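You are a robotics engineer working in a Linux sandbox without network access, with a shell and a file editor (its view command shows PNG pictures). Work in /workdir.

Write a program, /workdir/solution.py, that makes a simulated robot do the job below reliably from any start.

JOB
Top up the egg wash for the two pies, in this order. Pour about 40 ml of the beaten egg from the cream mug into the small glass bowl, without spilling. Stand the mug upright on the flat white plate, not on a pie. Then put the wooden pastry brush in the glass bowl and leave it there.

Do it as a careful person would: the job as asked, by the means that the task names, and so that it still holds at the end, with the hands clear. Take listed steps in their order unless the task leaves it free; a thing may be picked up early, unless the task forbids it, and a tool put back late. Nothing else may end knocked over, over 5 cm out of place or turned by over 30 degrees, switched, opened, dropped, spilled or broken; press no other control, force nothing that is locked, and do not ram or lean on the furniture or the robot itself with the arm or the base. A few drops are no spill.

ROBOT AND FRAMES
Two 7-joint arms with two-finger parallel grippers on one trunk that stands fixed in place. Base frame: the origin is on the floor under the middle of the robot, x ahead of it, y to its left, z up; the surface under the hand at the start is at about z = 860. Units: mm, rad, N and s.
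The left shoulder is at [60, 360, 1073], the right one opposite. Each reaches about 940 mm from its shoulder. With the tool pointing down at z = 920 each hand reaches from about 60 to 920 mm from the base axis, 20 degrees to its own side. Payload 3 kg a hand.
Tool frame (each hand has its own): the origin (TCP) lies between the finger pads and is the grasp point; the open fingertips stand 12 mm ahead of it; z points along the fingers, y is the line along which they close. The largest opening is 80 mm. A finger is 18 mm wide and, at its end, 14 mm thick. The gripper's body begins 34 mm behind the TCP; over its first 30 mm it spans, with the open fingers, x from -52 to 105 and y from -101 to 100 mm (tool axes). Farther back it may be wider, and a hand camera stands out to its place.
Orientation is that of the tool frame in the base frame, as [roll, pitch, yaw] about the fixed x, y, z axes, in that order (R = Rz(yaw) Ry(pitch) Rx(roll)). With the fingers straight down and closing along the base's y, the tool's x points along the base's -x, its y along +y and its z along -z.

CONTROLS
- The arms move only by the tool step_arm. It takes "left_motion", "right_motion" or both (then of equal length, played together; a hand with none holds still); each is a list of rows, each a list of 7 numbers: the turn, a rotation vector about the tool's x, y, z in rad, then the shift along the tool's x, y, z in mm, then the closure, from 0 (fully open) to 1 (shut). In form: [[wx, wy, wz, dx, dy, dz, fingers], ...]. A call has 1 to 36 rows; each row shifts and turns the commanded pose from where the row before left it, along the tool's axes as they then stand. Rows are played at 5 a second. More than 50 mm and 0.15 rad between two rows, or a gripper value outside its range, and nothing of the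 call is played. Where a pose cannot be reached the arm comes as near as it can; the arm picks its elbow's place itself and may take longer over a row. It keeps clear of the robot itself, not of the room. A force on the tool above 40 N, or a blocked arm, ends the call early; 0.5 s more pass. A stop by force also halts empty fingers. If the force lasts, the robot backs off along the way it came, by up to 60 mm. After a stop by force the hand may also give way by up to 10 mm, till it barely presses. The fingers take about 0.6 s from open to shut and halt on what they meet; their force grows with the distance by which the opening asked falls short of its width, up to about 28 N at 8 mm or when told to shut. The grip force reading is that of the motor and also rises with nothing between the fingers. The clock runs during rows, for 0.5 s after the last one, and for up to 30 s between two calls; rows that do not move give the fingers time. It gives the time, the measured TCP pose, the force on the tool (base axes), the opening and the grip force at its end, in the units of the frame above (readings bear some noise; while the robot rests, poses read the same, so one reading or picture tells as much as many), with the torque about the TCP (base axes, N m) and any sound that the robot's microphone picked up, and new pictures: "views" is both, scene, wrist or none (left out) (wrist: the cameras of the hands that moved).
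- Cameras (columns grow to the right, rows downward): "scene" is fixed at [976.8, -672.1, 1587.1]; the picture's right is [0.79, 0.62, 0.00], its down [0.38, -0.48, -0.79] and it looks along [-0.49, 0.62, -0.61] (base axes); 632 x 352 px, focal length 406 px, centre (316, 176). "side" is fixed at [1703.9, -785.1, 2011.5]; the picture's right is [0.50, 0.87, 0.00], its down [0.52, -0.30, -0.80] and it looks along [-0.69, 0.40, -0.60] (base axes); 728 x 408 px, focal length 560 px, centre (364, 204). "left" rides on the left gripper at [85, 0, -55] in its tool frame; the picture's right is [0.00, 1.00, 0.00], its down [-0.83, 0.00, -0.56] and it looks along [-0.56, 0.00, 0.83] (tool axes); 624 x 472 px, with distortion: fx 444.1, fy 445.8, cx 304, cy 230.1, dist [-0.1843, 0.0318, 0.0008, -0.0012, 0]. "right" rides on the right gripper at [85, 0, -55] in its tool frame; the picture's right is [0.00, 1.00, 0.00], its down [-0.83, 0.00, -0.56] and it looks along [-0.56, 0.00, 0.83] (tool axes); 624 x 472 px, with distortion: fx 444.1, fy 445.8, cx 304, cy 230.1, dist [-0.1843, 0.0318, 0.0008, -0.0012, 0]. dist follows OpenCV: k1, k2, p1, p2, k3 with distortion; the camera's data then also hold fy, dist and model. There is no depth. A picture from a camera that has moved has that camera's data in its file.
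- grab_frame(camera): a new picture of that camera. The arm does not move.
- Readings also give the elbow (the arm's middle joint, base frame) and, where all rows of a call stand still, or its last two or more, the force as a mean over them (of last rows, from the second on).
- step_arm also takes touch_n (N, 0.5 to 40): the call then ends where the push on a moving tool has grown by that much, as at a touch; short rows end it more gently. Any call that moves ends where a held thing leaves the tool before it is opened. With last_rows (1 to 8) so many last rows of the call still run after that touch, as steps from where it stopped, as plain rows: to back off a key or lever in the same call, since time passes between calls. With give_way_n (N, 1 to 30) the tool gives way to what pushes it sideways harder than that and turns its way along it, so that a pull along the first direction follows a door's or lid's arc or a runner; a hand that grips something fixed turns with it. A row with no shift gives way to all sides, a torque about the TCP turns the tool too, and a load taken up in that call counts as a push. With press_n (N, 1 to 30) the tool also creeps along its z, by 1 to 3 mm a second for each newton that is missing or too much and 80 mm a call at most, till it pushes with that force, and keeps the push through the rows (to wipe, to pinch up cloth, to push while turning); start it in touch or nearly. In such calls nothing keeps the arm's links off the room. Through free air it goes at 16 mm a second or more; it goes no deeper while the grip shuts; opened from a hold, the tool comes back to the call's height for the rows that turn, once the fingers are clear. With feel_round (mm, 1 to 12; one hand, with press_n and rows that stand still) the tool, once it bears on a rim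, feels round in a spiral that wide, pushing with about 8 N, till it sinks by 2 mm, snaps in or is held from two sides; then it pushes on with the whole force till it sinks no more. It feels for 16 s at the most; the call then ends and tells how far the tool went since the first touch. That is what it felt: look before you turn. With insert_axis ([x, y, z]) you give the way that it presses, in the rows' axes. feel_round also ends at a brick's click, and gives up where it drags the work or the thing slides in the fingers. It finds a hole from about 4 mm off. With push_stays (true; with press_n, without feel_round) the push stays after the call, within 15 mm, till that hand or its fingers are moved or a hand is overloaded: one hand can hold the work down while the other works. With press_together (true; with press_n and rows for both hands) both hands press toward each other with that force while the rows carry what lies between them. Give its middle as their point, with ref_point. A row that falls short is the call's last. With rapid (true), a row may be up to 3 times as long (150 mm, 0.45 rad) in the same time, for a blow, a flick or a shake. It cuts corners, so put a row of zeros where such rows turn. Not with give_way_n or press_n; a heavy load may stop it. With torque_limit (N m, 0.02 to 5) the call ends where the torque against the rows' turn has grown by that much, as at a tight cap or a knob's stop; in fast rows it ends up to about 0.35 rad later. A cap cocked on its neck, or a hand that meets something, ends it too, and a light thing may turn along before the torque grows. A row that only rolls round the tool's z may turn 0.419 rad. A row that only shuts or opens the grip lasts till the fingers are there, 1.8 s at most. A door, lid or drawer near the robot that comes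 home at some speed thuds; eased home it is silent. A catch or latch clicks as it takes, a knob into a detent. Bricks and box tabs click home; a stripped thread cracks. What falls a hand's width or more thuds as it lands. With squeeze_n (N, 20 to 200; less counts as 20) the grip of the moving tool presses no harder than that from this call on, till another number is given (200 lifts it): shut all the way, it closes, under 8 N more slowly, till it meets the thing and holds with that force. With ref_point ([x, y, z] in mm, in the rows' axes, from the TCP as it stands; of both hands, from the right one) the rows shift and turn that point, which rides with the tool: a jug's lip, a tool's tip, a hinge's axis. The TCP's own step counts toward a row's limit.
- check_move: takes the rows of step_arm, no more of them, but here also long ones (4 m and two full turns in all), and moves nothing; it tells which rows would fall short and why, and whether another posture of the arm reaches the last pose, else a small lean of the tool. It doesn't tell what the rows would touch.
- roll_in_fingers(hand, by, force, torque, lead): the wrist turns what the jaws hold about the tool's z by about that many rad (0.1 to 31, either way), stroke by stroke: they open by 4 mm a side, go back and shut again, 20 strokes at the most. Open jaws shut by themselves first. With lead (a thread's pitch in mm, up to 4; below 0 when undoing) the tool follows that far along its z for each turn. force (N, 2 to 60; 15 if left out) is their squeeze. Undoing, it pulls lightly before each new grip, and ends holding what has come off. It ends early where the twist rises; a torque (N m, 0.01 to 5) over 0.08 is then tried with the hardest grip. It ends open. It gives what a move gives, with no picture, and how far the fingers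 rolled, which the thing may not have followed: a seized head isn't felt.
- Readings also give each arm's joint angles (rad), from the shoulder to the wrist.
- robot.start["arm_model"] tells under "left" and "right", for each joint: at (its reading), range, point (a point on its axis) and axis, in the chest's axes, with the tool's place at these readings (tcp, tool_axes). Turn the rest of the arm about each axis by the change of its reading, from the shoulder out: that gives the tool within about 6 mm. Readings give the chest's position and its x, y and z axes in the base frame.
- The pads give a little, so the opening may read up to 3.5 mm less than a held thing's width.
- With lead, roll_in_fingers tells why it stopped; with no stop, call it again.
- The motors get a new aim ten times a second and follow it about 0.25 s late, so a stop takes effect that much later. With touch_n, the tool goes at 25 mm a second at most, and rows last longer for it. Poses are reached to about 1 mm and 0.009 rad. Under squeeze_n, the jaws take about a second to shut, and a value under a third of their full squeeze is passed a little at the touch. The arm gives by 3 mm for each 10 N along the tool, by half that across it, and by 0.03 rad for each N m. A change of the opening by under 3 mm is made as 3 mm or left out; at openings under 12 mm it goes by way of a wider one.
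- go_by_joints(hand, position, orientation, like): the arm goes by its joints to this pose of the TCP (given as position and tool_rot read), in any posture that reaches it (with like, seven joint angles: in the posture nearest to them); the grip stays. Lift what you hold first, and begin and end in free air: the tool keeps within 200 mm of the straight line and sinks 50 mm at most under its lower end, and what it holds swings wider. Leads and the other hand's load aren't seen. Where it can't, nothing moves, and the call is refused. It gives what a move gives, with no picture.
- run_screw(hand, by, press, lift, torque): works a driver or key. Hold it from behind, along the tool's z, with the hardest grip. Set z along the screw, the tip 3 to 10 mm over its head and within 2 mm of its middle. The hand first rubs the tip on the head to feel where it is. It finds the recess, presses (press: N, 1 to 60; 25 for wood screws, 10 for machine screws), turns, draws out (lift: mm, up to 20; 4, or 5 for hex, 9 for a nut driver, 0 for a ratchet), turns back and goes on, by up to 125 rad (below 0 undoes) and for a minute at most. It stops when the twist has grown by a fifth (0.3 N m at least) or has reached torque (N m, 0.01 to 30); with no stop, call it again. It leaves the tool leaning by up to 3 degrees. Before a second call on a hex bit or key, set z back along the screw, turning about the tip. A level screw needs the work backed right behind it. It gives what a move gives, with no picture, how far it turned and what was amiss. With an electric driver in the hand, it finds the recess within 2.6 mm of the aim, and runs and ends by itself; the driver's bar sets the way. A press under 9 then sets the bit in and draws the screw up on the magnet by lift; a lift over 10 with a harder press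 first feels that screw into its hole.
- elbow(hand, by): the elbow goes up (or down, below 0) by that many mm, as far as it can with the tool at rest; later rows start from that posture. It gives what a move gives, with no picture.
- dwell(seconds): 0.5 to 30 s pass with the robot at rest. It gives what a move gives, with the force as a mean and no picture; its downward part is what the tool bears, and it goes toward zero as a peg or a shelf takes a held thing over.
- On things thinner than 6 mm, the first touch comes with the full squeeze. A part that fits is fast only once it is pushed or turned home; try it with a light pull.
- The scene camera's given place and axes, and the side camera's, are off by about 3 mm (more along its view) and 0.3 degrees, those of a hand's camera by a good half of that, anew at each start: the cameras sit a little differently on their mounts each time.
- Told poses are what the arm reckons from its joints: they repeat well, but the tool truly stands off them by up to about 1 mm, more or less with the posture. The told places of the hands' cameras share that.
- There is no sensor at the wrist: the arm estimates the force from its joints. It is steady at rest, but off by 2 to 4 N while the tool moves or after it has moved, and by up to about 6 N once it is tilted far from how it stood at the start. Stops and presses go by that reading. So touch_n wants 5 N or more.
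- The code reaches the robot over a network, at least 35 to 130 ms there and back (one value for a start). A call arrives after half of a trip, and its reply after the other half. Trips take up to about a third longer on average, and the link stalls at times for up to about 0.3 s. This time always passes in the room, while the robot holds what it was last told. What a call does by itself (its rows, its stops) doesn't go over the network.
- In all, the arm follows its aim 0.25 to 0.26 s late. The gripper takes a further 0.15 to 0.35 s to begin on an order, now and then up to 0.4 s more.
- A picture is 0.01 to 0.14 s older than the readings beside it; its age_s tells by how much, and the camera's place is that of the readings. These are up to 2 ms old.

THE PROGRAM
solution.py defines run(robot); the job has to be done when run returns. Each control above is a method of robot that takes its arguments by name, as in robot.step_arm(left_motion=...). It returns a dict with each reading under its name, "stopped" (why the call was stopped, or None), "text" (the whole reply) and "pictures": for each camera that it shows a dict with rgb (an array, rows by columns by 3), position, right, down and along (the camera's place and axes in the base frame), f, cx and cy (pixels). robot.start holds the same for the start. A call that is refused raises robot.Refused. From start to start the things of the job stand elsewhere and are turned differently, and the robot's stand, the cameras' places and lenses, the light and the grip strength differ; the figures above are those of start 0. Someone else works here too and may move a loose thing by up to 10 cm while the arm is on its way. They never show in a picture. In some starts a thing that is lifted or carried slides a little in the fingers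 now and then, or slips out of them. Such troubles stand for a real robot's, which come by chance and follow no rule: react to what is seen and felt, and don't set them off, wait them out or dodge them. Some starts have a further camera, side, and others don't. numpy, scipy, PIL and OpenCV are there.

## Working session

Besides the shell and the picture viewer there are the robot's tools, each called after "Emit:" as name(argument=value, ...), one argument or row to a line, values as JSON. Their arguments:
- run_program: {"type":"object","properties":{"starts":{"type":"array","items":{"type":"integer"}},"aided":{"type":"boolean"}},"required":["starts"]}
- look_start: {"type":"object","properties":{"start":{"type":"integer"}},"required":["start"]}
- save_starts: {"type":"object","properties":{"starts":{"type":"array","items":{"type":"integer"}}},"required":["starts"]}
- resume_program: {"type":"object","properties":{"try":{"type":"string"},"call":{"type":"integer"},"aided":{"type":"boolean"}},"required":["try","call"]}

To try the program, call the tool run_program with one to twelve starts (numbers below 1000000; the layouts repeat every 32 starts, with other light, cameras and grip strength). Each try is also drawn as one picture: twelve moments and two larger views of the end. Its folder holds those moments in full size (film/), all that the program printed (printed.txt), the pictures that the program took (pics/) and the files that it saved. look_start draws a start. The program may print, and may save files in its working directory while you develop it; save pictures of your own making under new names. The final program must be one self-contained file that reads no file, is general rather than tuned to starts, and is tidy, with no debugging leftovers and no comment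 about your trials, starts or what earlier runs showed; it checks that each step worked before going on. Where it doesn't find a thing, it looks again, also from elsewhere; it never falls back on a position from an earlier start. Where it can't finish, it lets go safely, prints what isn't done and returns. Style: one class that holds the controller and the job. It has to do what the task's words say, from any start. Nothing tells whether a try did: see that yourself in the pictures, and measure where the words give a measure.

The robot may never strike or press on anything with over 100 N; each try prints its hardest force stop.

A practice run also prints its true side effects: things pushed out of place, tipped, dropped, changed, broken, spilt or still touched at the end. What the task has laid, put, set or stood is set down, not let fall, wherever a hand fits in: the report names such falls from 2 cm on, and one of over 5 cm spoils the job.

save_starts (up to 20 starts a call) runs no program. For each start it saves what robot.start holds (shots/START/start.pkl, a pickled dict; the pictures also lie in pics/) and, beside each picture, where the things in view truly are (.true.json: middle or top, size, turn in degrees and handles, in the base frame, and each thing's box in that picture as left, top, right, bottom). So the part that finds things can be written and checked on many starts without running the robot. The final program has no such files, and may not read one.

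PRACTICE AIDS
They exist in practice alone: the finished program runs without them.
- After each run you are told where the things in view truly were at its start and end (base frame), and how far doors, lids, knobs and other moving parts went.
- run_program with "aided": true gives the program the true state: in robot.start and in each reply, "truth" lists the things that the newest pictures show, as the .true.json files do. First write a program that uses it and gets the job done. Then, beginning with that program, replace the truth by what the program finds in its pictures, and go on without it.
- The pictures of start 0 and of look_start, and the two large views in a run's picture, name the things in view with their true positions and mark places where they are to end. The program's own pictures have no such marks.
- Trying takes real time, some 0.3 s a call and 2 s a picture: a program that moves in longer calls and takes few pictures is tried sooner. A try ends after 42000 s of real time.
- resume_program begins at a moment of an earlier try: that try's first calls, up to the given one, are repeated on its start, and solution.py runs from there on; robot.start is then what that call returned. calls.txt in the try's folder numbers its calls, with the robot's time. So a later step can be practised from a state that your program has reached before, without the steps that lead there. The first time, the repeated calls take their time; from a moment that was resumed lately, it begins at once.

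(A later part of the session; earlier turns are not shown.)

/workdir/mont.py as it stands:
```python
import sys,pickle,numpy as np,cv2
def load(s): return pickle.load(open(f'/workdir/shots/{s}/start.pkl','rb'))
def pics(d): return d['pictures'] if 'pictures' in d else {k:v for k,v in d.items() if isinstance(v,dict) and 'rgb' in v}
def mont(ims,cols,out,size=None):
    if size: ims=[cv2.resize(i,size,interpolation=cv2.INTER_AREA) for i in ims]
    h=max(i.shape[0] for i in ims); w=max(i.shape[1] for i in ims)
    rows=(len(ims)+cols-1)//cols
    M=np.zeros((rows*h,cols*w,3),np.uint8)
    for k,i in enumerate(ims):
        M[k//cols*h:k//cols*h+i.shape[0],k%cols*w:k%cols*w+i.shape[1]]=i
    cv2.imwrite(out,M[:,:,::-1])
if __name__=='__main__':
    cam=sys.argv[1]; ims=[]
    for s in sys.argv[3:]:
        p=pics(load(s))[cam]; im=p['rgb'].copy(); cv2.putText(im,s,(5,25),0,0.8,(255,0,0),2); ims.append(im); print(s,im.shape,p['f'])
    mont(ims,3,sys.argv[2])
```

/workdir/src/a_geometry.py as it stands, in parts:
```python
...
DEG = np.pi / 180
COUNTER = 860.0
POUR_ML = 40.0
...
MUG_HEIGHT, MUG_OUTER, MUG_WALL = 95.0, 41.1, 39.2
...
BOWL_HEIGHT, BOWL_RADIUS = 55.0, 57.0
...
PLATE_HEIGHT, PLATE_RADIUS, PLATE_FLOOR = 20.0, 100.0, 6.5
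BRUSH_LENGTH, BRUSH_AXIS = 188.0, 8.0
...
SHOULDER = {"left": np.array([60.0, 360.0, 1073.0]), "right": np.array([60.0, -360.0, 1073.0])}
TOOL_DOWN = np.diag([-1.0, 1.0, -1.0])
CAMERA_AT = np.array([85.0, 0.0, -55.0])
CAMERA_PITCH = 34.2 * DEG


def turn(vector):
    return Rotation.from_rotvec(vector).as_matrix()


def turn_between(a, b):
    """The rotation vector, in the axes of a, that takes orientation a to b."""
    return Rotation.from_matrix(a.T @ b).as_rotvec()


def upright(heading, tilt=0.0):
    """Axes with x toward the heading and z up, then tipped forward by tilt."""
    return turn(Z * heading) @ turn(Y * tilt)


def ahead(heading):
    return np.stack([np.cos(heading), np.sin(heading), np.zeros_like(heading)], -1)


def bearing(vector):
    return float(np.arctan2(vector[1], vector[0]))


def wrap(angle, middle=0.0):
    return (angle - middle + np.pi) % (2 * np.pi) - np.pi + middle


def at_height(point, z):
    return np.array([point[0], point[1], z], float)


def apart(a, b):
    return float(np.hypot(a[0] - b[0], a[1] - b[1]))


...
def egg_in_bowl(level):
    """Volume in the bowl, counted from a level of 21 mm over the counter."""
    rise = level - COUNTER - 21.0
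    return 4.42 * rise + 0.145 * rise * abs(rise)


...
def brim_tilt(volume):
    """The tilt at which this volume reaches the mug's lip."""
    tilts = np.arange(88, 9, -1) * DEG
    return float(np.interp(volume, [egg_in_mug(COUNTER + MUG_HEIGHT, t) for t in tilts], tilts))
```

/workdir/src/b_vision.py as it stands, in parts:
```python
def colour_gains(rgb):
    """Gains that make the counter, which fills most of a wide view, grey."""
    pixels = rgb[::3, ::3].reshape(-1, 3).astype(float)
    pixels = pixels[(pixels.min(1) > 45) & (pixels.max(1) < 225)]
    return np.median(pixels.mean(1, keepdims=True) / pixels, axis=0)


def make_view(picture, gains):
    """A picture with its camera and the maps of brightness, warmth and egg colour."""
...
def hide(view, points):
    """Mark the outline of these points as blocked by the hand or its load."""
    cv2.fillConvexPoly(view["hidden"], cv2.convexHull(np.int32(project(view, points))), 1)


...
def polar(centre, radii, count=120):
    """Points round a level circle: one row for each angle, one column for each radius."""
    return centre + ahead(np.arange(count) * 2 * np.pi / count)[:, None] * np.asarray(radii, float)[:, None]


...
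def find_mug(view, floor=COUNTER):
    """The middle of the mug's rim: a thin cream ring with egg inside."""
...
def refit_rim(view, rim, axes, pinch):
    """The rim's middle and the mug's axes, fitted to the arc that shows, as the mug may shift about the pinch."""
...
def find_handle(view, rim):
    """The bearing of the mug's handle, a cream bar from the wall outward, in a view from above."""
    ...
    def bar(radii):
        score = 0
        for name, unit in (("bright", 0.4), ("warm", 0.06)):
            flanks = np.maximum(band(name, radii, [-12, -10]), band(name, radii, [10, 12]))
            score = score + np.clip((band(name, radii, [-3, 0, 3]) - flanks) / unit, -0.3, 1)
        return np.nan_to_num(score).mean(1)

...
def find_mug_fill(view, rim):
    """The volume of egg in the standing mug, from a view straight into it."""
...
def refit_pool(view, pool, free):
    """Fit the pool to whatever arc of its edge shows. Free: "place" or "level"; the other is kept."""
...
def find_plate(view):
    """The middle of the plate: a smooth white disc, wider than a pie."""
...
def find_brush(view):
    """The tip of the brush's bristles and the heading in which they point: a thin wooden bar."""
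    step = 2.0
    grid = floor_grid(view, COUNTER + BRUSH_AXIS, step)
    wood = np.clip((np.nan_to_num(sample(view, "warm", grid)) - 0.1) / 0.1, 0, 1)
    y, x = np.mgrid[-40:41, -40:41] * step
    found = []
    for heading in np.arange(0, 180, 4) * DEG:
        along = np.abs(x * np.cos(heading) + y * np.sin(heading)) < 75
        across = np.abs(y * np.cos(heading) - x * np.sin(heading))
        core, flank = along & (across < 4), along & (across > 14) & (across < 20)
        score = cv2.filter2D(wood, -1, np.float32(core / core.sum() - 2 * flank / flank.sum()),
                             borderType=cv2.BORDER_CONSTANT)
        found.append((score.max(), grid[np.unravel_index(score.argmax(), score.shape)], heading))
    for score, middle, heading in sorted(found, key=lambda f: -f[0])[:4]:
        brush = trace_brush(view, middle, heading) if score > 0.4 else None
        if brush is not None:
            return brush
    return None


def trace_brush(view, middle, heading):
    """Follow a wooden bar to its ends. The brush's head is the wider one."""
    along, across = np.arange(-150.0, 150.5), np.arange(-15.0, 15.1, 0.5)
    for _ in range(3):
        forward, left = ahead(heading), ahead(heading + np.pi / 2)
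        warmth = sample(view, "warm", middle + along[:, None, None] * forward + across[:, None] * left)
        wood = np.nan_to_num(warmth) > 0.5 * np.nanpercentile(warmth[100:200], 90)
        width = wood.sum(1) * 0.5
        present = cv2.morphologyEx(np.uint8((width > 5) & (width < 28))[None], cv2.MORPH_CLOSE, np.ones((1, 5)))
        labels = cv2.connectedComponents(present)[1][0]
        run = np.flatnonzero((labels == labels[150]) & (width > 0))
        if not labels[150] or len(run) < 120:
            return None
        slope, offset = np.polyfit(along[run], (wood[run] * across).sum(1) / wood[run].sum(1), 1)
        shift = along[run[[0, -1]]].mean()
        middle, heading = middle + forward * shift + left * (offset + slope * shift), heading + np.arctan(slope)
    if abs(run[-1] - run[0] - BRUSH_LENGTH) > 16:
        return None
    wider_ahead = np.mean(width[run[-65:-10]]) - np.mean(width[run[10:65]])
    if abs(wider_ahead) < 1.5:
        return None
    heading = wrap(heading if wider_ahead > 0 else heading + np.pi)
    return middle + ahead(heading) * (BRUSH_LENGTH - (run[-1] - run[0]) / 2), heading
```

```bash
cd /workdir; cat >> src/a_geometry.py <<'E'


def between(start, end, step, swing):
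    """Evenly spaced poses along the straight way from one pose to another."""
    (p, a), (q, b) = start, end
    rotation = turn_between(a, b)
    count = int(max(1, np.ceil(np.linalg.norm(q - p) / step), np.ceil(np.linalg.norm(rotation) / swing)))
    return [(p + (q - p) * k / count, a @ turn(rotation * k / count)) for k in range(1, count + 1)]


def camera_pose(target, distance, lean=0.0, heading=0.0):
    """The tool pose whose camera looks at the target, leaning from straight down toward the heading."""
    axes = upright(heading, CAMERA_PITCH - lean) @ TOOL_DOWN
    return np.asarray(target, float) + upright(heading, -lean) @ Z * distance - axes @ CAMERA_AT, axes


def standing(place, z, heading):
    """A stance of the mug is [x, y, z of the rim's middle, heading, tilt]; this one is upright."""
    return np.array([place[0], place[1], z, heading, 0.0])


def pouring(pool, heading, tilt, lift=0.0):
    """The stance with the lip over the bowl's middle, as low as the bowl's rim lets the mug come."""
    over_rim = min(MUG_HEIGHT * np.cos(tilt), (BOWL_RADIUS - 4) / np.tan(tilt)) + 80 * max(0.0, tilt - 1.3)
    lip = at_height(pool - 5 * ahead(heading), COUNTER + BOWL_HEIGHT + 10 + over_rim + lift)
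    return np.append(lip - upright(heading, tilt) @ X * MUG_WALL, [heading, tilt])


def brush_pose(tip, heading, dip=0.0):
    """The tool pose that holds the brush by its handle, with the bristles here and dipping by that much."""
    axes = upright(heading, dip)
    return tip - axes @ X * BRUSH_GRIP, axes @ TOOL_DOWN
E
python - <<'E'
s=open('/workdir/src/a_geometry.py').read()
s=s.replace('''CAMERA_PITCH = 34.2 * DEG
''','''CAMERA_PITCH = 34.2 * DEG
PARK = {"left": np.array([350.0, 480.0, 1200.0]), "right": np.array([380.0, -420.0, 1220.0])}

# Grips. The mug is wider than the jaws, so they pinch its wall, leaning so that the camera looks straight down.
MUG_LEAN, MUG_GRIP_DEPTH, MUG_AJAR = 35 * DEG, 12.0, 0.62
CARRY_Z = COUNTER + BOWL_HEIGHT + 25 + MUG_HEIGHT
LOOKING_TILT = 15 * DEG
BRUSH_GRIP, BRUSH_GRIP_Z, BRUSH_AJAR, BRUSH_DIP = 135.0, COUNTER + 14, 0.5, 29 * DEG
''')
open('/workdir/src/a_geometry.py','w').write(s)
E
cat > src/c_job.py <<'E'
class EggWash:
    """The controller and the job. The right hand works the mug, the left hand the brush."""

    def __init__(self, robot):
        self.robot = robot
        self.readings = robot.start
        self.closure = {"left": 0.0, "right": 0.0}
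        self.gains = {}
        self.seen = {}
        self.held = None
        self.side = 1
        self.rest = None
        self.fill = None
        self.first_level = None
        self.zero_level = None

    # Arms

    def pose(self, hand):
        return (np.array(self.readings[hand + "_position"], float),
                Rotation.from_euler("xyz", self.readings[hand + "_tool_rot"]).as_matrix())

    def gap(self, hand):
        return self.readings[hand + "_finger_gap"]

    def rows(self, hand, poses):
        steps = zip([self.pose(hand), *poses], poses)
        rows = [[*turn_between(a, b), *(a.T @ (q - p)), self.closure[hand]] for (p, a), (q, b) in steps]
        return {hand + "_motion": np.array(rows).tolist()}

    def reaches(self, hand, poses):
        try:
            return hand + " hand would fall short" not in self.robot.check_move(**self.rows(hand, poses))
        except self.robot.Refused:
            return False

    def follow(self, hand, poses, **options):
        """Play closely spaced poses. Only a move that feels its way (touch_n) may end early."""
        for first in range(0, len(poses), 36):
            part = poses[first:first + 36]
            self.readings = self.robot.step_arm(**self.rows(hand, part), **options)
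            if self.readings["stopped"]:
                if "touch_n" in options:
                    return
                raise RuntimeError(f"the {hand} arm was stopped: {self.readings['stopped']}")
            (p, a), (q, b) = self.pose(hand), part[-1]
            if np.linalg.norm(q - p) > 12 or np.linalg.norm(turn_between(a, b)) > 0.05:
                raise RuntimeError(f"the {hand} arm fell short of {q.round()}")

    def move(self, hand, pose, step=35.0, **options):
        self.follow(hand, between(self.pose(hand), pose, step, 0.1), **options)

    def rise(self, hand, z):
        position, axes = self.pose(hand)
        if position[2] < z - 5:
            self.move(hand, (at_height(position, z), axes), 20.0)

    def set_fingers(self, hand, closure):
        self.closure[hand] = closure
        self.readings = self.robot.step_arm(**{hand + "_motion": [[0, 0, 0, 0, 0, 0, closure]] * 3})

    def unwind(self):
        """Turn the empty right hand back the way it came, since its wrist can't go full circle."""
        stance = self.stance()
        if stance[3] > 300 * DEG:
            self.carry(standing(SHOULDER["right"] + [480, 130, 0], 1130, 330 * DEG), step=35.0)
            self.carry(standing(SHOULDER["right"] + [400, 100, 0], 1150, 200 * DEG), step=35.0)

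    def park(self, hand):
        if np.linalg.norm(self.pose(hand)[0] - PARK[hand]) > 20:
            if hand == "right":
                self.unwind()
            self.rise(hand, 1080)
            self.closure[hand] = 0.0
            self.move(hand, (PARK[hand], TOOL_DOWN))

    # Looking

    def picture(self, hand):
        picture = self.robot.grab_frame(camera=hand)["pictures"][hand]
        if hand not in self.gains:
            self.gains[hand] = colour_gains(picture["rgb"])
        return make_view(picture, self.gains[hand])

    def look(self, hand):
        """A view from the hand's camera, with its fingers and its load masked."""
        view = self.picture(hand)
        position, axes = self.pose(hand)
        for outline in FINGER_OUTLINES:
            for sign in (-1, 1):
                corners = [[x, sign * (self.gap(hand) / 2 + y), z] for x in (-12, 12) for y, z in outline]
                hide(view, position + np.array(corners) @ axes.T)
        if self.held == "mug" and hand == "right":
            stance = self.stance()
            rings = np.vstack([polar(Z * z, [MUG_OUTER + 1.5], 24)[:, 0] for z in (1, -MUG_HEIGHT)])
            hide(view, stance[:3] + rings @ upright(*stance[3:]).T)
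        return view

    def search(self, hand, name, finder):
        """Look over the counter with an empty hand, first where the thing was last seen."""
        views = list(SEARCH_VIEWS[name])
        if name in self.seen:
            views.insert(0, (self.seen[name][:2], 420, 0.45 if name == "plate" else 0.05, 0.0))
        if hand == "right":
            self.unwind()
        self.rise(hand, 1050)
        self.closure[hand] = 0.0
        for target, *aim in views:
            pose = camera_pose(at_height(target, COUNTER), *aim)
            if self.reaches(hand, [pose]):
                self.move(hand, pose)
                found = finder(self.look(hand))
                if found is not None:
                    self.seen[name] = found
                    return found
        raise RuntimeError(f"the {name} is nowhere in sight")

    def home_in(self, hand, name, finder, go_to, tolerance=5.0):
        """Go to a thing and look again, until it lies where it is expected. Returns the last view."""
        for _ in range(5):
            expected = self.seen[name]
            for offset in NEARBY if self.held else NEARBY[:1]:
                go_to(np.append(expected[:2] + offset, expected[2:]))
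                view = self.look(hand)
                found = finder(view)
                if found is not None:
                    break
            if found is None and self.held:
                raise RuntimeError(f"the {name} is gone from its place")
            if found is None:
                self.search(hand, name, finder)
                continue
            self.seen[name] = found
            if apart(found, expected[:2] + offset) < tolerance:
                return view
        raise RuntimeError(f"the {name} doesn't stay in one place")

    # The mug in the right hand

    def tool_for(self, stance):
        axes = upright(*stance[3:])
        pinch = [0, self.side * (MUG_WALL - 0.7), -MUG_GRIP_DEPTH]
        return stance[:3] + axes @ pinch, axes @ upright(np.pi, MUG_LEAN) @ TOOL_DOWN

    def stance(self):
        """The stance of a mug held in the right hand as it is now."""
        position, tool = self.pose("right")
        pinch, grip = self.tool_for(np.zeros(5))
        axes = tool @ grip.T
        heading = wrap(bearing(axes[:, 1]) - np.pi / 2, 270 * DEG)
        return np.append(position - axes @ pinch, [heading, np.arctan2(-axes[2, 0], axes[2, 2])])

    def way(self, stances, step, swing):
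        """Tool poses along the way through these stances."""
        poses = []
        for start, end in zip([self.stance(), *stances], stances):
            change = end - start
            count = int(max(1, np.ceil(np.linalg.norm(change[:3]) / step), np.ceil(np.linalg.norm(change[3:]) / swing)))
            poses += [self.tool_for(start + change * k / count) for k in range(1, count + 1)]
        return poses

    def can_carry(self, *stances):
        return self.reaches("right", self.way(stances, 150.0, 0.5))

    def carry(self, *stances, step=20.0, swing=0.08, **options):
        self.follow("right", self.way(stances, step, swing), **options)
        if self.held == "mug" and self.gap("right") < 2.5:
            self.held = None
            raise RuntimeError("the mug slipped out of the fingers")

    def grips_for(self, handle):
        """Sides and headings for the pinch that keep the handle off the hand and the lip, best first."""
        grips = []
        for side in (1, -1):
            for offset in np.arange(55, 166, 11) * DEG:
                heading = wrap(handle + side * offset, 220 * DEG)
                if abs(heading - 220 * DEG) <= 70 * DEG:
                    grips.append((abs(offset - 100 * DEG) + 0.4 * abs(heading - 225 * DEG), side, heading))
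        return [grip[1:] for grip in sorted(grips)]

    def take_mug(self):
        self.park("left")
        self.search("right", "mug", find_mug)
        view = self.home_in("right", "mug", find_mug, lambda rim: self.move("right", camera_pose(rim, 190, 0, 0.3)), 8.0)
        rim = self.seen["mug"]
        handle, self.fill = find_handle(view, rim), find_mug_fill(view, rim)
        if handle is None or self.fill is None:
            raise RuntimeError("the mug's handle or filling can't be made out")
        for self.side, heading in self.grips_for(handle):
            above = standing(rim, CARRY_Z, heading)
            if self.can_carry(above, standing(rim, rim[2], heading), above):
                break
        else:
            raise RuntimeError("the mug is out of reach")
        self.closure["right"] = MUG_AJAR
        self.carry(above, step=30.0, swing=0.1)
        rim = find_mug(self.look("right"))
        if rim is None or apart(rim, above) > 10:
            raise RuntimeError("the mug has been moved")
        self.rest = standing(rim, rim[2], heading)
        self.carry(standing(rim, rim[2] + 25, heading))
        self.carry(self.rest, step=5.0, touch_n=8)
        if self.stance()[2] > rim[2] + 4 or self.rim_shift() is None:
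            raise RuntimeError("the fingers missed the mug's wall")
        self.set_fingers("right", 1.0)
        if not 2.5 < self.gap("right") < 12:
            raise RuntimeError("the fingers didn't close on the mug's wall")
        self.held = "mug"
        self.rim_shift()
        self.carry(standing(rim, CARRY_Z, heading), step=10.0)
        self.rim_shift()

    def rim_shift(self):
        stance = self.stance()
        axes = upright(*stance[3:])
        fit = refit_rim(self.picture("right"), stance[:3], axes, self.pose("right")[0])
        print("rim", None if fit is None else ((axes.T @ (fit[0] - stance[:3])).round(1), (turn_between(axes, fit[1]) / DEG).round(1)))
        return fit

    def set_mug_down(self, rest):
        """Lower the mug till it stands, let go and lift the hand off."""
        self.carry(rest + [0, 0, 20, 0, 0])
        for _ in range(3):
            self.carry(rest - [0, 0, 4, 0, 0], step=5.0, touch_n=6)
            if self.stance()[2] < rest[2] + 6:
                break
        else:
            raise RuntimeError("something is in the way under the mug")
        self.set_fingers("right", MUG_AJAR)
        self.held = None
        self.seen["mug"] = rest[:3]
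        self.carry(rest + [0, 0, 30, 0, 0], step=10.0)

    # Step 1: pour

    def poured(self, level):
        return egg_in_bowl(self.first_level + level - self.zero_level) - egg_in_bowl(self.first_level)

    def pouring_heading(self):
        pool = self.seen["bowl"]
        for heading in np.array([360, 345, 375, 330, 390, 315, 300]) * DEG:
            if self.can_carry(*[pouring(pool, heading, tilt * DEG) for tilt in (15, 50, 85)]):
                return heading
        raise RuntimeError("the bowl is out of reach")

    def pour(self):
        self.park("right") if "bowl" in self.seen else None
        self.search("left", "bowl", find_pool)
        self.home_in("left", "bowl", find_pool, lambda pool: self.move("left", camera_pose(pool, 260, 0, -0.5)), 10.0)
        if self.first_level is None:
            self.first_level = self.seen["bowl"][2]
        self.park("left")
        self.search("right", "plate", find_plate)
        self.take_mug()
        heading = self.pouring_heading()
        tilt = brim_tilt(self.fill) - 3 * DEG
        for _ in range(6):
            self.home_in("right", "bowl", find_pool, lambda pool: self.carry(pouring(pool, heading, LOOKING_TILT, 15)))
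            self.rim_shift()
            pool = self.seen["bowl"]
            if self.zero_level is None:
                self.zero_level = pool[2]
            print("pool", pool, self.poured(pool[2]))
            if self.poured(pool[2]) > POUR_ML - 4:
                print(f"Poured {self.poured(pool[2]):.0f} ml.")
                return
            tilt = self.trickle(pool, heading, tilt) - 3 * DEG
        raise RuntimeError("too little egg has reached the bowl")

    def trickle(self, pool, heading, tilt):
        """Tip the mug on from this tilt in small steps, watching the egg rise. Returns the last tilt."""
        def arc(start, end):
            return [pouring(pool, heading, t) for t in np.linspace(start, end, 7)[1:]]

        self.carry(*arc(LOOKING_TILT, tilt))
        self.readings = self.robot.dwell(seconds=1.0)
        surface = refit_pool(self.look("right"), pool, "place")
        print("base", surface, tilt / DEG)
        if surface is not None and apart(surface, pool) < 10:
            amount, flow = self.poured(surface[2]), 0.0
            while amount + flow < POUR_ML and tilt < 88 * DEG:
                tilt += np.clip((POUR_ML - amount) / 20, 0.4, 1.0) * DEG
                self.carry(pouring(pool, heading, tilt))
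                surface = refit_pool(self.look("right"), surface, "level")
                if surface is None:
                    break
                flow = 0.5 * (flow + self.poured(surface[2]) - amount)
                amount = self.poured(surface[2])
                print("  t %.1f tilt %.1f real %.1f amount %.1f flow %.1f" % (self.readings["time"], tilt / DEG, self.stance()[4] / DEG, amount, flow))
        self.carry(*arc(tilt, LOOKING_TILT), swing=0.14)
        self.readings = self.robot.dwell(seconds=1.5)
        return tilt

    # Step 2: the mug onto the plate

    def spot_on(self, plate):
        """The stance on the plate's flat middle, as near the centre as the arm reaches."""
        outward = wrap(bearing(plate - SHOULDER["right"]), 360 * DEG)
        for short in range(0, 41, 8):
            for swing in np.array([10, 0, 20, -10, -25]) * DEG:
                rest = standing(plate - short * ahead(outward), COUNTER + PLATE_FLOOR + MUG_HEIGHT,
                                outward + self.side * swing)
                if self.can_carry(standing(rest, CARRY_Z, rest[3]), rest):
                    return rest
        raise RuntimeError("the plate is out of reach")

    def stand_mug(self):
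        if self.held != "mug":
            self.search("right", "plate", find_plate)
            self.take_mug()
        stance = self.stance()
        self.carry(standing(stance, CARRY_Z, stance[3]))

        def hover(plate):
            rest = self.spot_on(plate)
            self.carry(standing(rest, CARRY_Z, rest[3]))

        self.home_in("right", "plate", find_plate, hover, 8.0)
        self.rim_shift()
        rest = self.spot_on(self.seen["plate"])
        self.set_mug_down(rest)
        self.carry(standing(rest[:3] - 20 * ahead(rest[3]), CARRY_Z + 20, rest[3]))
        view = self.look("right")
        rim, plate = find_mug(view, COUNTER + PLATE_FLOOR), find_plate(view)
        print("end", rim, plate, rest)
        if rim is None or apart(rim, self.seen["plate"] if plate is None else plate) > 50:
            raise RuntimeError("the mug doesn't stand on the plate")

    # Step 3: the brush into the bowl

    def place_brush(self):
        self.park("right")
        self.search("left", "bowl", find_pool)
        self.home_in("left", "bowl", find_pool, lambda pool: self.move("left", camera_pose(pool, 260, 0, -0.5)), 10.0)
        print("top level", self.seen["bowl"], egg_in_bowl(self.seen["bowl"][2]) - egg_in_bowl(self.first_level))
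        self.search("left", "brush", find_brush)

        def hover(brush):
            self.closure["left"] = BRUSH_AJAR
            self.move("left", brush_pose(at_height(brush, BRUSH_GRIP_Z + 110), brush[3]))

        self.home_in("left", "brush", find_brush, hover, 6.0)
        brush = self.seen["brush"]
        self.rest = brush_pose(at_height(brush, BRUSH_GRIP_Z), brush[3])
        self.move("left", (self.rest[0] + 25 * Z, self.rest[1]))
        self.move("left", self.rest, 5.0, touch_n=8)
        self.look("left")
        self.set_fingers("left", 1.0)
        print("brush gap", self.gap("left"))
        self.look("left")
        self.move("left", (self.rest[0] + 80 * Z, self.rest[1]), 15.0)
        self.look("left")
        heading = -np.pi / 2
        tip = at_height(self.seen["bowl"] + 33 * ahead(heading), COUNTER + 14)
        self.move("left", brush_pose(tip + 70 * Z - 20 * ahead(heading), heading, BRUSH_DIP), 25.0)
        self.look("left")
        self.move("left", brush_pose(tip, heading, BRUSH_DIP), 8.0)
        self.look("left")
        self.set_fingers("left", BRUSH_AJAR)
        self.rise("left", 1040)
        self.move("left", camera_pose(at_height(self.seen["bowl"] - 40 * ahead(heading), 915), 280, 0.6, 0))
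        self.look("left")

    # The job

    def recover(self):
        """Put down whatever is held, where it was taken from, and get the hands out of the way."""
        if self.held == "mug":
            stance = self.stance()
            self.carry(standing(stance, CARRY_Z, stance[3]), standing(self.rest, CARRY_Z, self.rest[3]))
            self.set_mug_down(self.rest)
        elif self.closure["right"] == 1.0:
            self.set_fingers("right", MUG_AJAR)
        self.rise("right", CARRY_Z)

    def run(self):
        steps = [("pouring 40 ml of egg into the bowl", self.pour),
                 ("standing the mug on the plate", self.stand_mug),
                 ("putting the brush in the bowl", self.place_brush)]
        failures = 0
        while steps and failures < 5:
            try:
                steps[0][1]()
                steps, failures = steps[1:], 0
            except (RuntimeError, self.robot.Refused) as trouble:
                print(f"Trouble in {steps[0][0]}: {trouble}.")
                failures += 1
                self.recover()
        self.park("right")
        self.park("left")
        print("Not done: " + "; ".join(name for name, _ in steps) + "." if steps else "All done.")


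def run(robot):
    EggWash(robot).run()
E
python - <<'E'
s=open('/workdir/src/a_geometry.py').read()
s=s.replace('''
# Grips.''','''FINGER_OUTLINES = ([(-1, 13), (16, 13), (-1, -12), (18, -12)], [(-1, -8), (18, -8), (0, -34), (48, -34)])

# Where to look for each thing: (target, distance, lean, heading) of the camera, and offsets round a lost thing.
NEAR_RIGHT = [((380, -230), 500, 0.05, 0.0), ((330, -330), 420, 0.1, 0.5), ((400, -60), 420, 0.1, 0.5),
              ((520, -250), 480, 0.25, -0.2)]
FAR_RIGHT = [((800, -80), 560, 0.45, 0.3), ((780, -280), 480, 0.5, 0.1), ((800, 80), 480, 0.6, 0.5)]
NEAR_LEFT = [((400, 110), 480, 0.05, 0.0), ((380, -20), 400, 0.15, -0.6), ((500, 130), 400, 0.15, -0.3),
             ((340, 200), 400, 0.05, -0.3)]
SEARCH_VIEWS = {"mug": NEAR_RIGHT + FAR_RIGHT, "plate": FAR_RIGHT + NEAR_RIGHT, "bowl": NEAR_LEFT, "brush": NEAR_LEFT}
NEARBY = np.array([(0, 0), (-90, 0), (-40, -80), (-40, 80), (60, 0)], float)

# Grips.''')
open('/workdir/src/a_geometry.py','w').write(s)
s=open('/workdir/src/b_vision.py').read()
s=s.replace('''"""The tip of the brush's bristles and the heading in which they point: a thin wooden bar."""''','''"""The brush on the counter, a thin wooden bar: [x, y, z of its tip, the heading in which it points]."""''')
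s=s.replace('''    return middle + ahead(heading) * (BRUSH_LENGTH - (run[-1] - run[0]) / 2), heading''','''    return np.append(middle + ahead(heading) * (BRUSH_LENGTH - (run[-1] - run[0]) / 2), heading)''')
open('/workdir/src/b_vision.py','w').write(s)
E
cat > dbg.py <<'E'


import pickle, sys, traceback
np.set_printoptions(precision=1, suppress=True, linewidth=200)
class Spy:
    def __init__(s, robot):
        s.r = robot; s.start = robot.start; s.Refused = robot.Refused; s.log = []; s.n = 0; s.last = robot.start
    def __getattr__(s, name):
        f = getattr(s.r, name)
        def call(**k):
            r = f(**k); s.n += 1
            fr = sys._getframe(1); chain = []
            while fr and fr.f_code.co_name != 'run':
                chain.append(fr.f_code.co_name); fr = fr.f_back
            if 'left_position' in r: s.last = r
            s.log.append(dict(n=s.n, name=name, tag='/'.join(c for c in chain[::-1] if c not in ('follow', 'picture', '<lambda>')), args=k,
                              pics=r.get('pictures'), truth=r.get('truth'), text=r.get('text'),
                              rd={a: b for a, b in s.last.items() if a not in ('pictures', 'arm_model', 'truth', 'text')}))
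            return r
        return call
def run(robot):
    spy = Spy(robot); job = EggWash(spy)
    try:
        job.run()
    except Exception:
        traceback.print_exc(file=sys.stdout)
    finally:
        pickle.dump(dict(log=spy.log, gains=job.gains, truth0=robot.start.get('truth')), open('log.pkl', 'wb'))
E
cat > mk.sh <<'E'
#!/bin/bash
cd /workdir
(cat src/a_geometry.py; echo; echo; cat src/b_vision.py; echo; echo; cat src/c_job.py; for f in "$@"; do cat $f; done) > solution.py
python -m py_compile solution.py && python -m pyflakes solution.py 2>/dev/null
true
E
chmod +x mk.sh; ./mk.sh dbg.py; tail -3 src/a_geometry.py; head -3 src/b_vision.py
```

```text
    """The tool pose that holds the brush by its handle, with the bristles here and dipping by that much."""
    axes = upright(heading, dip)
    return tip - axes @ X * BRUSH_GRIP, axes @ TOOL_DOWN
def colour_gains(rgb):
    """Gains that make the counter, which fills most of a wide view, grey."""
    pixels = rgb[::3, ::3].reshape(-1, 3).astype(float)
```

Emit:
run_program(
  starts=[2,3],
  aided=true,
)

```text
start 2: the program ran to its end; ended at 125 s after 110 calls; force stops 0; side effects: none; picture: runs/013_start2/film.png
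truly, at the start (base frame, mm): mug middle [328.0, -209.0, 907.0], turned 152.0 degrees; glass bowl middle [421.0, 167.0, 887.0], turned 90.0 degrees; side plate middle [867.0, -157.0, 870.0], turned 179.0 degrees; pastry brush middle [321.0, 51.0, 869.0], turned -87.0 degrees; rolling pin middle [609.0, 280.0, 881.0], turned -15.0 degrees; fork middle [441.0, 259.0, 866.0], turned -38.0 degrees; meat pie middle [497.0, -242.0, 881.0], turned 90.0 degrees; flour bag middle [577.0, -471.0, 946.0], turned 134.0 degrees; frying pan middle [671.0, 595.0, 903.0], turned 70.0 degrees; meat pie middle [498.0, -22.0, 881.0], turned 90.0 degrees
truly, at the end (base frame, mm): mug middle [876.0, -171.0, 914.0], turned -71.0 degrees; glass bowl middle [421.0, 166.0, 887.0], turned 90.0 degrees; side plate middle [867.0, -157.0, 870.0], turned 179.0 degrees; pastry brush middle [418.0, 214.0, 919.0], turned -88.0 degrees; flour bag middle [577.0, -471.0, 946.0], turned 134.0 degrees; meat pie middle [497.0, -242.0, 881.0], turned 90.0 degrees; dough ball middle [538.0, -583.0, 884.0]; fork middle [441.0, 259.0, 866.0], turned -38.0 degrees; frying pan middle [671.0, 595.0, 903.0], turned 70.0 degrees
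rim (array([0.7, 1.5, 6.9]), array([5. , 0.7, 0. ]))
rim (array([ 3.6, -0.5,  2.5]), array([ 3.7, -2.3,  0. ]))
rim (array([ 3.3, -0.5,  0.1]), array([ 5.5, -5. ,  0. ]))
rim (array([3.4, 0.4, 2.6]), array([ 4.6, -1.2, -0. ]))
pool [424.4 164.3 881.8] 0.0
base [426.3 165.3 881.8] 61.32368078598621
  t 39.7 tilt 62.3 real 62.4 amount -0.0 flow -0.0
  t 40.7 tilt 63.3 real 63.3 amount 0.5 flow 0.2
  t 41.6 tilt 64.3 real 64.4 amount -0.2 flow -0.2
  t 42.6 tilt 65.3 real 65.3 amount -0.7 flow -0.4
  t 43.7 tilt 66.3 real 66.4 amount 5.4 flow 2.9
  t 44.7 tilt 67.3 real 67.6 amount 7.2 flow 2.3
  t 45.7 tilt 68.3 real 68.0 amount 8.7 flow 1.9
  t 46.7 tilt 69.3 real 69.3 amount 11.5 flow 2.4
  t 47.7 tilt 70.3 real 70.2 amount 17.7 flow 4.3
  t 48.7 tilt 71.3 real 71.6 amount 22.3 flow 4.4
  t 49.7 tilt 72.2 real 71.9 amount 24.7 flow 3.4
  t 50.8 tilt 73.0 real 73.3 amount 27.4 flow 3.1
  t 51.7 tilt 73.6 real 73.4 amount 32.1 flow 3.9
  t 52.8 tilt 74.0 real 74.2 amount 34.0 flow 2.9
  t 53.7 tilt 74.4 real 74.4 amount 37.8 flow 3.4
rim (array([3.1, 0.2, 2.7]), array([ 3.2, -0. , -0. ]))
pool [424.2 164.3 888.9] 36.980201999999196
Poured 37 ml.
rim (array([ 3.5, -0.9,  1.1]), array([ 4., -4.,  0.]))
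end [ 872.8 -155.2  961.5] [ 869.2 -157.9  880. ] [ 868.2 -159.3  961.5    6.7    0. ]
top level [420.8 167.5 887.8] 40.51749799999806
brush gap 11.4
All done.

start 3: the program ran to its end; ended at 341 s after 349 calls; force stops 0; side effects: none; picture: runs/013_start3/film.png
truly, at the start (base frame, mm): mug middle [278.0, -158.0, 907.0], turned -116.0 degrees; glass bowl middle [371.0, 167.0, 887.0], turned 90.0 degrees; side plate middle [720.0, 46.0, 870.0], turned 82.0 degrees; pastry brush middle [271.0, 51.0, 869.0], turned -87.0 degrees; meat pie middle [448.0, -22.0, 881.0], turned 90.0 degrees; rolling pin middle [559.0, 280.0, 881.0], turned -15.0 degrees; meat pie middle [447.0, -242.0, 881.0], turned 90.0 degrees; fork middle [391.0, 259.0, 866.0], turned -38.0 degrees
truly, at the end (base frame, mm): mug middle [718.0, 58.0, 914.0], turned 108.0 degrees; glass bowl middle [372.0, 168.0, 887.0], turned 90.0 degrees; side plate middle [720.0, 46.0, 870.0], turned 82.0 degrees; pastry brush middle [370.0, 215.0, 919.0], turned -88.0 degrees; flour bag middle [527.0, -471.0, 946.0], turned 134.0 degrees; meat pie middle [447.0, -242.0, 881.0], turned 90.0 degrees; dough ball middle [488.0, -583.0, 884.0]; fork middle [391.0, 259.0, 866.0], turned -38.0 degrees; frying pan middle [621.0, 595.0, 903.0], turned 70.0 degrees; rolling pin middle [559.0, 280.0, 881.0], turned -15.0 degrees; pastry trimmings middle [612.0, -556.0, 876.0]
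10.7 tilt 65.0 real 65.3 amount 34.6 flow 0.8
  t 211.6 tilt 65.4 real 65.5 amount 34.6 flow 0.4
  t 212.4 tilt 65.8 real 65.5 amount 34.4 flow 0.1
  t 213.3 tilt 66.2 real 66.3 amount 33.3 flow -0.5
  t 214.2 tilt 66.6 real 66.6 amount 33.3 flow -0.3
  t 215.1 tilt 67.0 real 66.9 amount 35.6 flow 1.0
  t 216.0 tilt 67.4 real 67.4 amount 35.4 flow 0.4
  t 216.9 tilt 67.8 real 67.6 amount 33.8 flow -0.6
  t 217.8 tilt 68.2 real 68.4 amount 33.6 flow -0.4
  t 218.7 tilt 68.6 real 68.4 amount 34.5 flow 0.2
  t 219.6 tilt 69.0 real 69.0 amount 45.2 flow 5.5
rim (array([-1.5, -1.7, -2.1]), array([-3.2, -2.9,  0. ]))
pool [370.7 166.2 887.1] 32.64501199999806
base [368.1 166.6 887.1] 65.96583383862516
  t 231.5 tilt 66.4 real 66.5 amount 30.1 flow -1.3
  t 232.4 tilt 66.9 real 66.9 amount 32.8 flow 0.7
  t 233.3 tilt 67.3 real 67.1 amount 31.8 flow -0.1
  t 234.2 tilt 67.7 real 67.4 amount 32.5 flow 0.3
  t 235.1 tilt 68.1 real 68.2 amount 33.7 flow 0.7
  t 236.0 tilt 68.5 real 68.5 amount 32.4 flow -0.3
  t 236.8 tilt 68.9 real 68.9 amount 40.8 flow 4.1
rim (array([-1.3, -1.8, -2.4]), array([-3. , -2.9, -0. ]))
pool [370.7 167.2 887. ] 32.52244999999817
base [368.3 166.7 887. ] 65.87107441243985
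  t 248.8 tilt 66.3 real 66.4 amount 33.3 flow 0.4
  t 249.7 tilt 66.7 real 66.7 amount 34.0 flow 0.6
  t 250.7 tilt 67.1 real 67.3 amount 33.9 flow 0.2
  t 251.7 tilt 67.5 real 67.4 amount 32.9 flow -0.4
  t 252.6 tilt 67.9 real 67.7 amount 33.5 flow 0.1
  t 253.5 tilt 68.3 real 68.5 amount 33.8 flow 0.2
  t 254.6 tilt 68.7 real 68.4 amount 42.6 flow 4.5
rim (array([-1.8, -1.5, -2.9]), array([-3.5, -4. , -0. ]))
pool [370.4 167.2 887.4] 34.62177999999761
base [368.8 166.6 887.4] 65.67107441243985
  t 266.5 tilt 66.1 real 65.9 amount 36.1 flow 0.7
  t 267.4 tilt 66.5 real 66.7 amount 34.5 flow -0.4
  t 268.4 tilt 66.9 real 66.9 amount 36.2 flow 0.7
  t 269.2 tilt 67.3 real 67.2 amount 36.1 flow 0.2
  t 270.2 tilt 67.7 real 67.5 amount 35.3 flow -0.3
  t 271.1 tilt 68.1 real 68.3 amount 35.2 flow -0.2
  t 272.0 tilt 68.5 real 68.5 amount 35.2 flow -0.1
  t 272.9 tilt 68.9 real 68.8 amount 35.3 flow 0.0
  t 273.8 tilt 69.3 real 69.1 amount 44.6 flow 4.7
rim (array([-1.4, -1. , -2.3]), array([-3.3, -3.6, -0. ]))
pool [370.2 166.5 887.6] 36.24976999999893
Poured 36 ml.
rim (array([-0.8, -2.8, -2.8]), array([-4. , -3.9,  0. ]))
end [723.5  40.5 961.5] [719.9  46.  880. ] [720.7  45.5 961.5   6.7   0. ]
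top level [372.7 167.  887.5] 36.24976999999893
brush gap 11.7
All done.
```

```bash
cd /workdir; head -90 runs/013_start3/printed.txt
cat > lg.py <<'E'
import sys,pickle,glob,os
import numpy as np,cv2
from mont import mont
def getlog(key):
    run=sorted(glob.glob('runs/'+key))[-1]
    return pickle.load(open(run+'/log.pkl','rb'))
def picsof(D): return [l for l in D['log'] if l['name']=='grab_frame']
if __name__=='__main__':
    D=getlog(sys.argv[1]); P=picsof(D)
    if len(sys.argv)==2:
        last=None
        for l in P:
            if l['tag']!=last: print(l['n'],l['tag'],l['rd']['time'])
            last=l['tag']
    else:
        ims=[]
        for a in sys.argv[2:]:
            l=[l for l in P if l['n']>=int(a)][0]
            im=list(l['pics'].values())[0]['rgb'].copy(); cv2.putText(im,f"{l['n']} {l['tag'][-40:]}",(5,20),0,0.6,(255,0,0),2); ims.append(im)
        mont(ims,3 if len(ims)<=6 else 4,'v/a.png',None if len(ims)<=6 else (468,354))
E
python lg.py 013_start3
```

```text
rim (array([-0.6, -1.1,  8.3]), array([-7.7,  4.7,  0. ]))
rim (array([ 0.5, -1.7, -1.5]), array([-3.9, -1.5, -0. ]))
rim (array([ 0.1, -2.1, -2.9]), array([-5.9, -4.1,  0. ]))
rim (array([-1.7, -1.8, -3. ]), array([-2.7, -2. , -0. ]))
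pool [370.2 166.9 880.8] 0.0
base [369.  166.9 880.8] 58.50840527358953
  t 41.1 tilt 59.5 real 59.9 amount 0.3 flow 0.1
  t 42.0 tilt 60.5 real 60.1 amount -0.4 flow -0.3
  t 42.9 tilt 61.5 real 61.4 amount -0.6 flow -0.2
  t 43.8 tilt 62.5 real 62.8 amount -0.1 flow 0.1
  t 44.7 tilt 63.5 real 63.6 amount 6.6 flow 3.4
  t 45.6 tilt 64.5 real 64.3 amount 8.0 flow 2.4
  t 46.5 tilt 65.5 real 65.7 amount 12.1 flow 3.2
  t 47.4 tilt 66.5 real 66.5 amount 17.4 flow 4.3
  t 48.5 tilt 67.5 real 67.4 amount 23.8 flow 5.3
  t 49.4 tilt 68.3 real 68.3 amount 28.8 flow 5.2
  t 50.3 tilt 68.9 real 68.9 amount 32.0 flow 4.2
  t 51.2 tilt 69.3 real 69.2 amount 33.6 flow 2.9
  t 52.1 tilt 69.7 real 69.7 amount 35.7 flow 2.5
  t 53.0 tilt 70.1 real 69.9 amount 39.7 flow 3.2
rim (array([-1. , -2.1, -2.5]), array([-2.4, -1.5,  0. ]))
pool [370.7 166.6 887.2] 33.75328999999842
base [369.1 166.3 887.2] 67.07772446748179
  t 65.2 tilt 67.5 real 67.5 amount 32.8 flow -0.5
  t 66.2 tilt 67.9 real 67.8 amount 34.1 flow 0.4
  t 67.1 tilt 68.3 real 68.1 amount 36.4 flow 1.3
  t 68.0 tilt 68.7 real 68.6 amount 41.5 flow 3.3
rim (array([-1.2, -1.9, -3.2]), array([-2.8, -1.5,  0. ]))
pool [370.9 166.7 886.6] 29.615761999998146
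base [368.  166.7 886.6] 65.67772446748178
  t 79.9 tilt 66.2 real 66.1 amount 30.5 flow 0.4
  t 80.8 tilt 66.7 real 67.0 amount 32.1 flow 1.0
  t 81.6 tilt 67.1 real 66.9 amount 30.0 flow -0.5
  t 82.5 tilt 67.6 real 67.3 amount 30.5 flow -0.0
  t 83.4 tilt 68.0 real 68.5 amount 31.2 flow 0.3
  t 84.3 tilt 68.5 real 68.1 amount 37.9 flow 3.5
rim (array([-1.1, -1.9, -2.7]), array([-2.8, -1.9, -0. ]))
pool [370.7 166.3 886.8] 31.06075399999816
base [368.5 166.7 886.8] 65.48242452083446
  t 96.2 tilt 65.9 real 66.2 amount 31.9 flow 0.4
  t 97.1 tilt 66.3 real 66.5 amount 31.2 flow -0.1
  t 98.0 tilt 66.8 real 66.7 amount 32.3 flow 0.5
  t 98.9 tilt 67.2 real 67.0 amount 31.0 flow -0.4
  t 99.9 tilt 67.6 real 67.9 amount 33.3 flow 0.9
  t 100.8 tilt 68.0 real 67.7 amount 33.0 flow 0.4
  t 101.7 tilt 68.4 real 68.5 amount 31.8 flow -0.4
  t 102.6 tilt 68.8 real 68.8 amount 32.3 flow 0.0
  t 103.6 tilt 69.2 real 69.3 amount 43.7 flow 5.7
rim (array([-1.2, -1.9, -3.4]), array([-3.5, -3.6, -0. ]))
pool [370.2 166.8 887.5] 35.370723999998326
base [369.9 166.4 887.5] 66.23781745833642
  t 115.6 tilt 66.6 real 66.5 amount 37.0 flow 0.8
  t 116.5 tilt 67.0 real 67.3 amount 36.3 flow 0.0
  t 117.4 tilt 67.4 real 67.5 amount 36.8 flow 0.3
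  t 118.3 tilt 67.8 real 67.5 amount 37.5 flow 0.5
  t 119.2 tilt 68.2 real 68.5 amount 36.1 flow -0.4
  t 120.1 tilt 68.6 real 68.8 amount 45.1 flow 4.3
rim (array([-1.5, -1.8, -2.9]), array([-2.9, -2.8, -0. ]))
pool [370.8 166.8 887.1] 32.890483999999226
base [368.4 166.5 887.1] 65.63781745833643
  t 132.1 tilt 66.0 real 65.9 amount 31.5 flow -0.7
  t 133.0 tilt 66.5 real 66.4 amount 32.8 flow 0.3
  t 133.9 tilt 66.9 real 67.2 amount 32.0 flow -0.2
  t 134.8 tilt 67.3 real 66.9 amount 32.6 flow 0.1
  t 135.7 tilt 67.7 real 67.8 amount 33.5 flow 0.6
  t 136.6 tilt 68.1 real 68.1 amount 31.4 flow -0.8
  t 137.5 tilt 68.5 real 68.3 amount 32.6 flow 0.2
  t 138.5 tilt 68.9 real 69.1 amount 40.5 flow 4.0
Trouble in pouring 40 ml of egg into the bowl: too little egg has reached the bowl.
rim (array([-0.8, -1.4,  7.9]), array([-7.1,  4.3, -0. ]))
rim (array([ 0.3, -2. , -0.7]), array([-4.7, -2.2, -0. ]))
rim (array([ 0.5, -1.8, -2.2]), array([-5.3, -4.2,  0. ]))
rim (array([-1.6, -1.7, -2.7]), array([-3.5, -3.1,  0. ]))
pool [370.5 166.3 887.1] 33.01339399999912
base [368.8 166.6 887.1] 64.56583383862517
  t 210.7 tilt 65.0 real 65.3 amount 34.6 flow 0.8
  t 211.6 tilt 65.4 real 65.5 amount 34.6 flow 0.4
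  t 212.4 tilt 65.8 real 65.5 amount 34.4 flow 0.1
  t 213.3 tilt 66.2 real 66.3 amount 33.3 flow -0.5
  t 214.2 tilt 66.6 real 66.6 amount 33.3 flow -0.3
  t 215.1 tilt 67.0 real 66.9 amount 35.6 flow 1.0
  t 216.0 tilt 67.4 real 67.4 amount 35.4 flow 0.4
  t 216.9 tilt 67.8 real 67.6 amount 33.8 flow -0.6
  t 217.8 tilt 68.2 real 68.4 amount 33.6 flow -0.4
  t 218.7 tilt 68.6 real 68.4 amount 34.5 flow 0.2
  t 219.6 tilt 69.0 real 69.0 amount 45.2 flow 5.5
rim (array([-1.5, -1.7, -2.1]), array([-3.2, -2.9,  0. ]))
pool [370.7 166.2 887.1] 32.64501199999806
base [368.1 166.6 887.1] 65.96583383862516
  t 231.5 tilt 66.4 real 66.5 amount 30.1 flow -1.3
3 pour/search/look 1.9
5 pour/home_in/look 4.3
10 pour/search/look 10.4
13 pour/take_mug/search/look 13.0
15 pour/take_mug/home_in/look 15.3
18 pour/take_mug/look 17.8
21 pour/take_mug/rim_shift 20.7
29 pour/home_in/look 35.2
30 pour/rim_shift 35.2
33 pour/trickle/look 40.2
65 pour/home_in/look 59.2
66 pour/rim_shift 59.2
69 pour/trickle/look 64.2
81 pour/home_in/look 73.9
82 pour/rim_shift 73.9
85 pour/trickle/look 79.0
101 pour/home_in/look 90.3
102 pour/rim_shift 90.3
105 pour/trickle/look 95.3
127 pour/home_in/look 109.6
128 pour/rim_shift 109.6
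131 pour/trickle/look 114.7
147 pour/home_in/look 126.1
148 pour/rim_shift 126.1
151 pour/trickle/look 131.1
181 pour/search/look 169.0
183 pour/home_in/look 171.3
188 pour/search/look 180.0
191 pour/take_mug/search/look 183.0
193 pour/take_mug/home_in/look 184.6
196 pour/take_mug/look 187.1
199 pour/take_mug/rim_shift 190.2
207 pour/home_in/look 204.8
208 pour/rim_shift 204.8
211 pour/trickle/look 209.8
237 pour/home_in/look 225.6
238 pour/rim_shift 225.6
241 pour/trickle/look 230.6
259 pour/home_in/look 242.9
260 pour/rim_shift 242.9
263 pour/trickle/look 247.9
281 pour/home_in/look 260.6
282 pour/rim_shift 260.6
285 pour/trickle/look 265.6
307 pour/home_in/look 279.8
308 pour/rim_shift 279.8
312 stand_mug/home_in/look 286.5
313 stand_mug/rim_shift 286.5
320 stand_mug/look 294.0
326 place_brush/search/look 309.1
328 place_brush/home_in/look 311.4
331 place_brush/search/look 314.4
333 place_brush/home_in/look 318.9
336 place_brush/look 321.9
```

```bash
cd /workdir; python lg.py 013_start3 29 33 61 65 69 77 97 99 121 123 143 303
```

```text
(no output)
```

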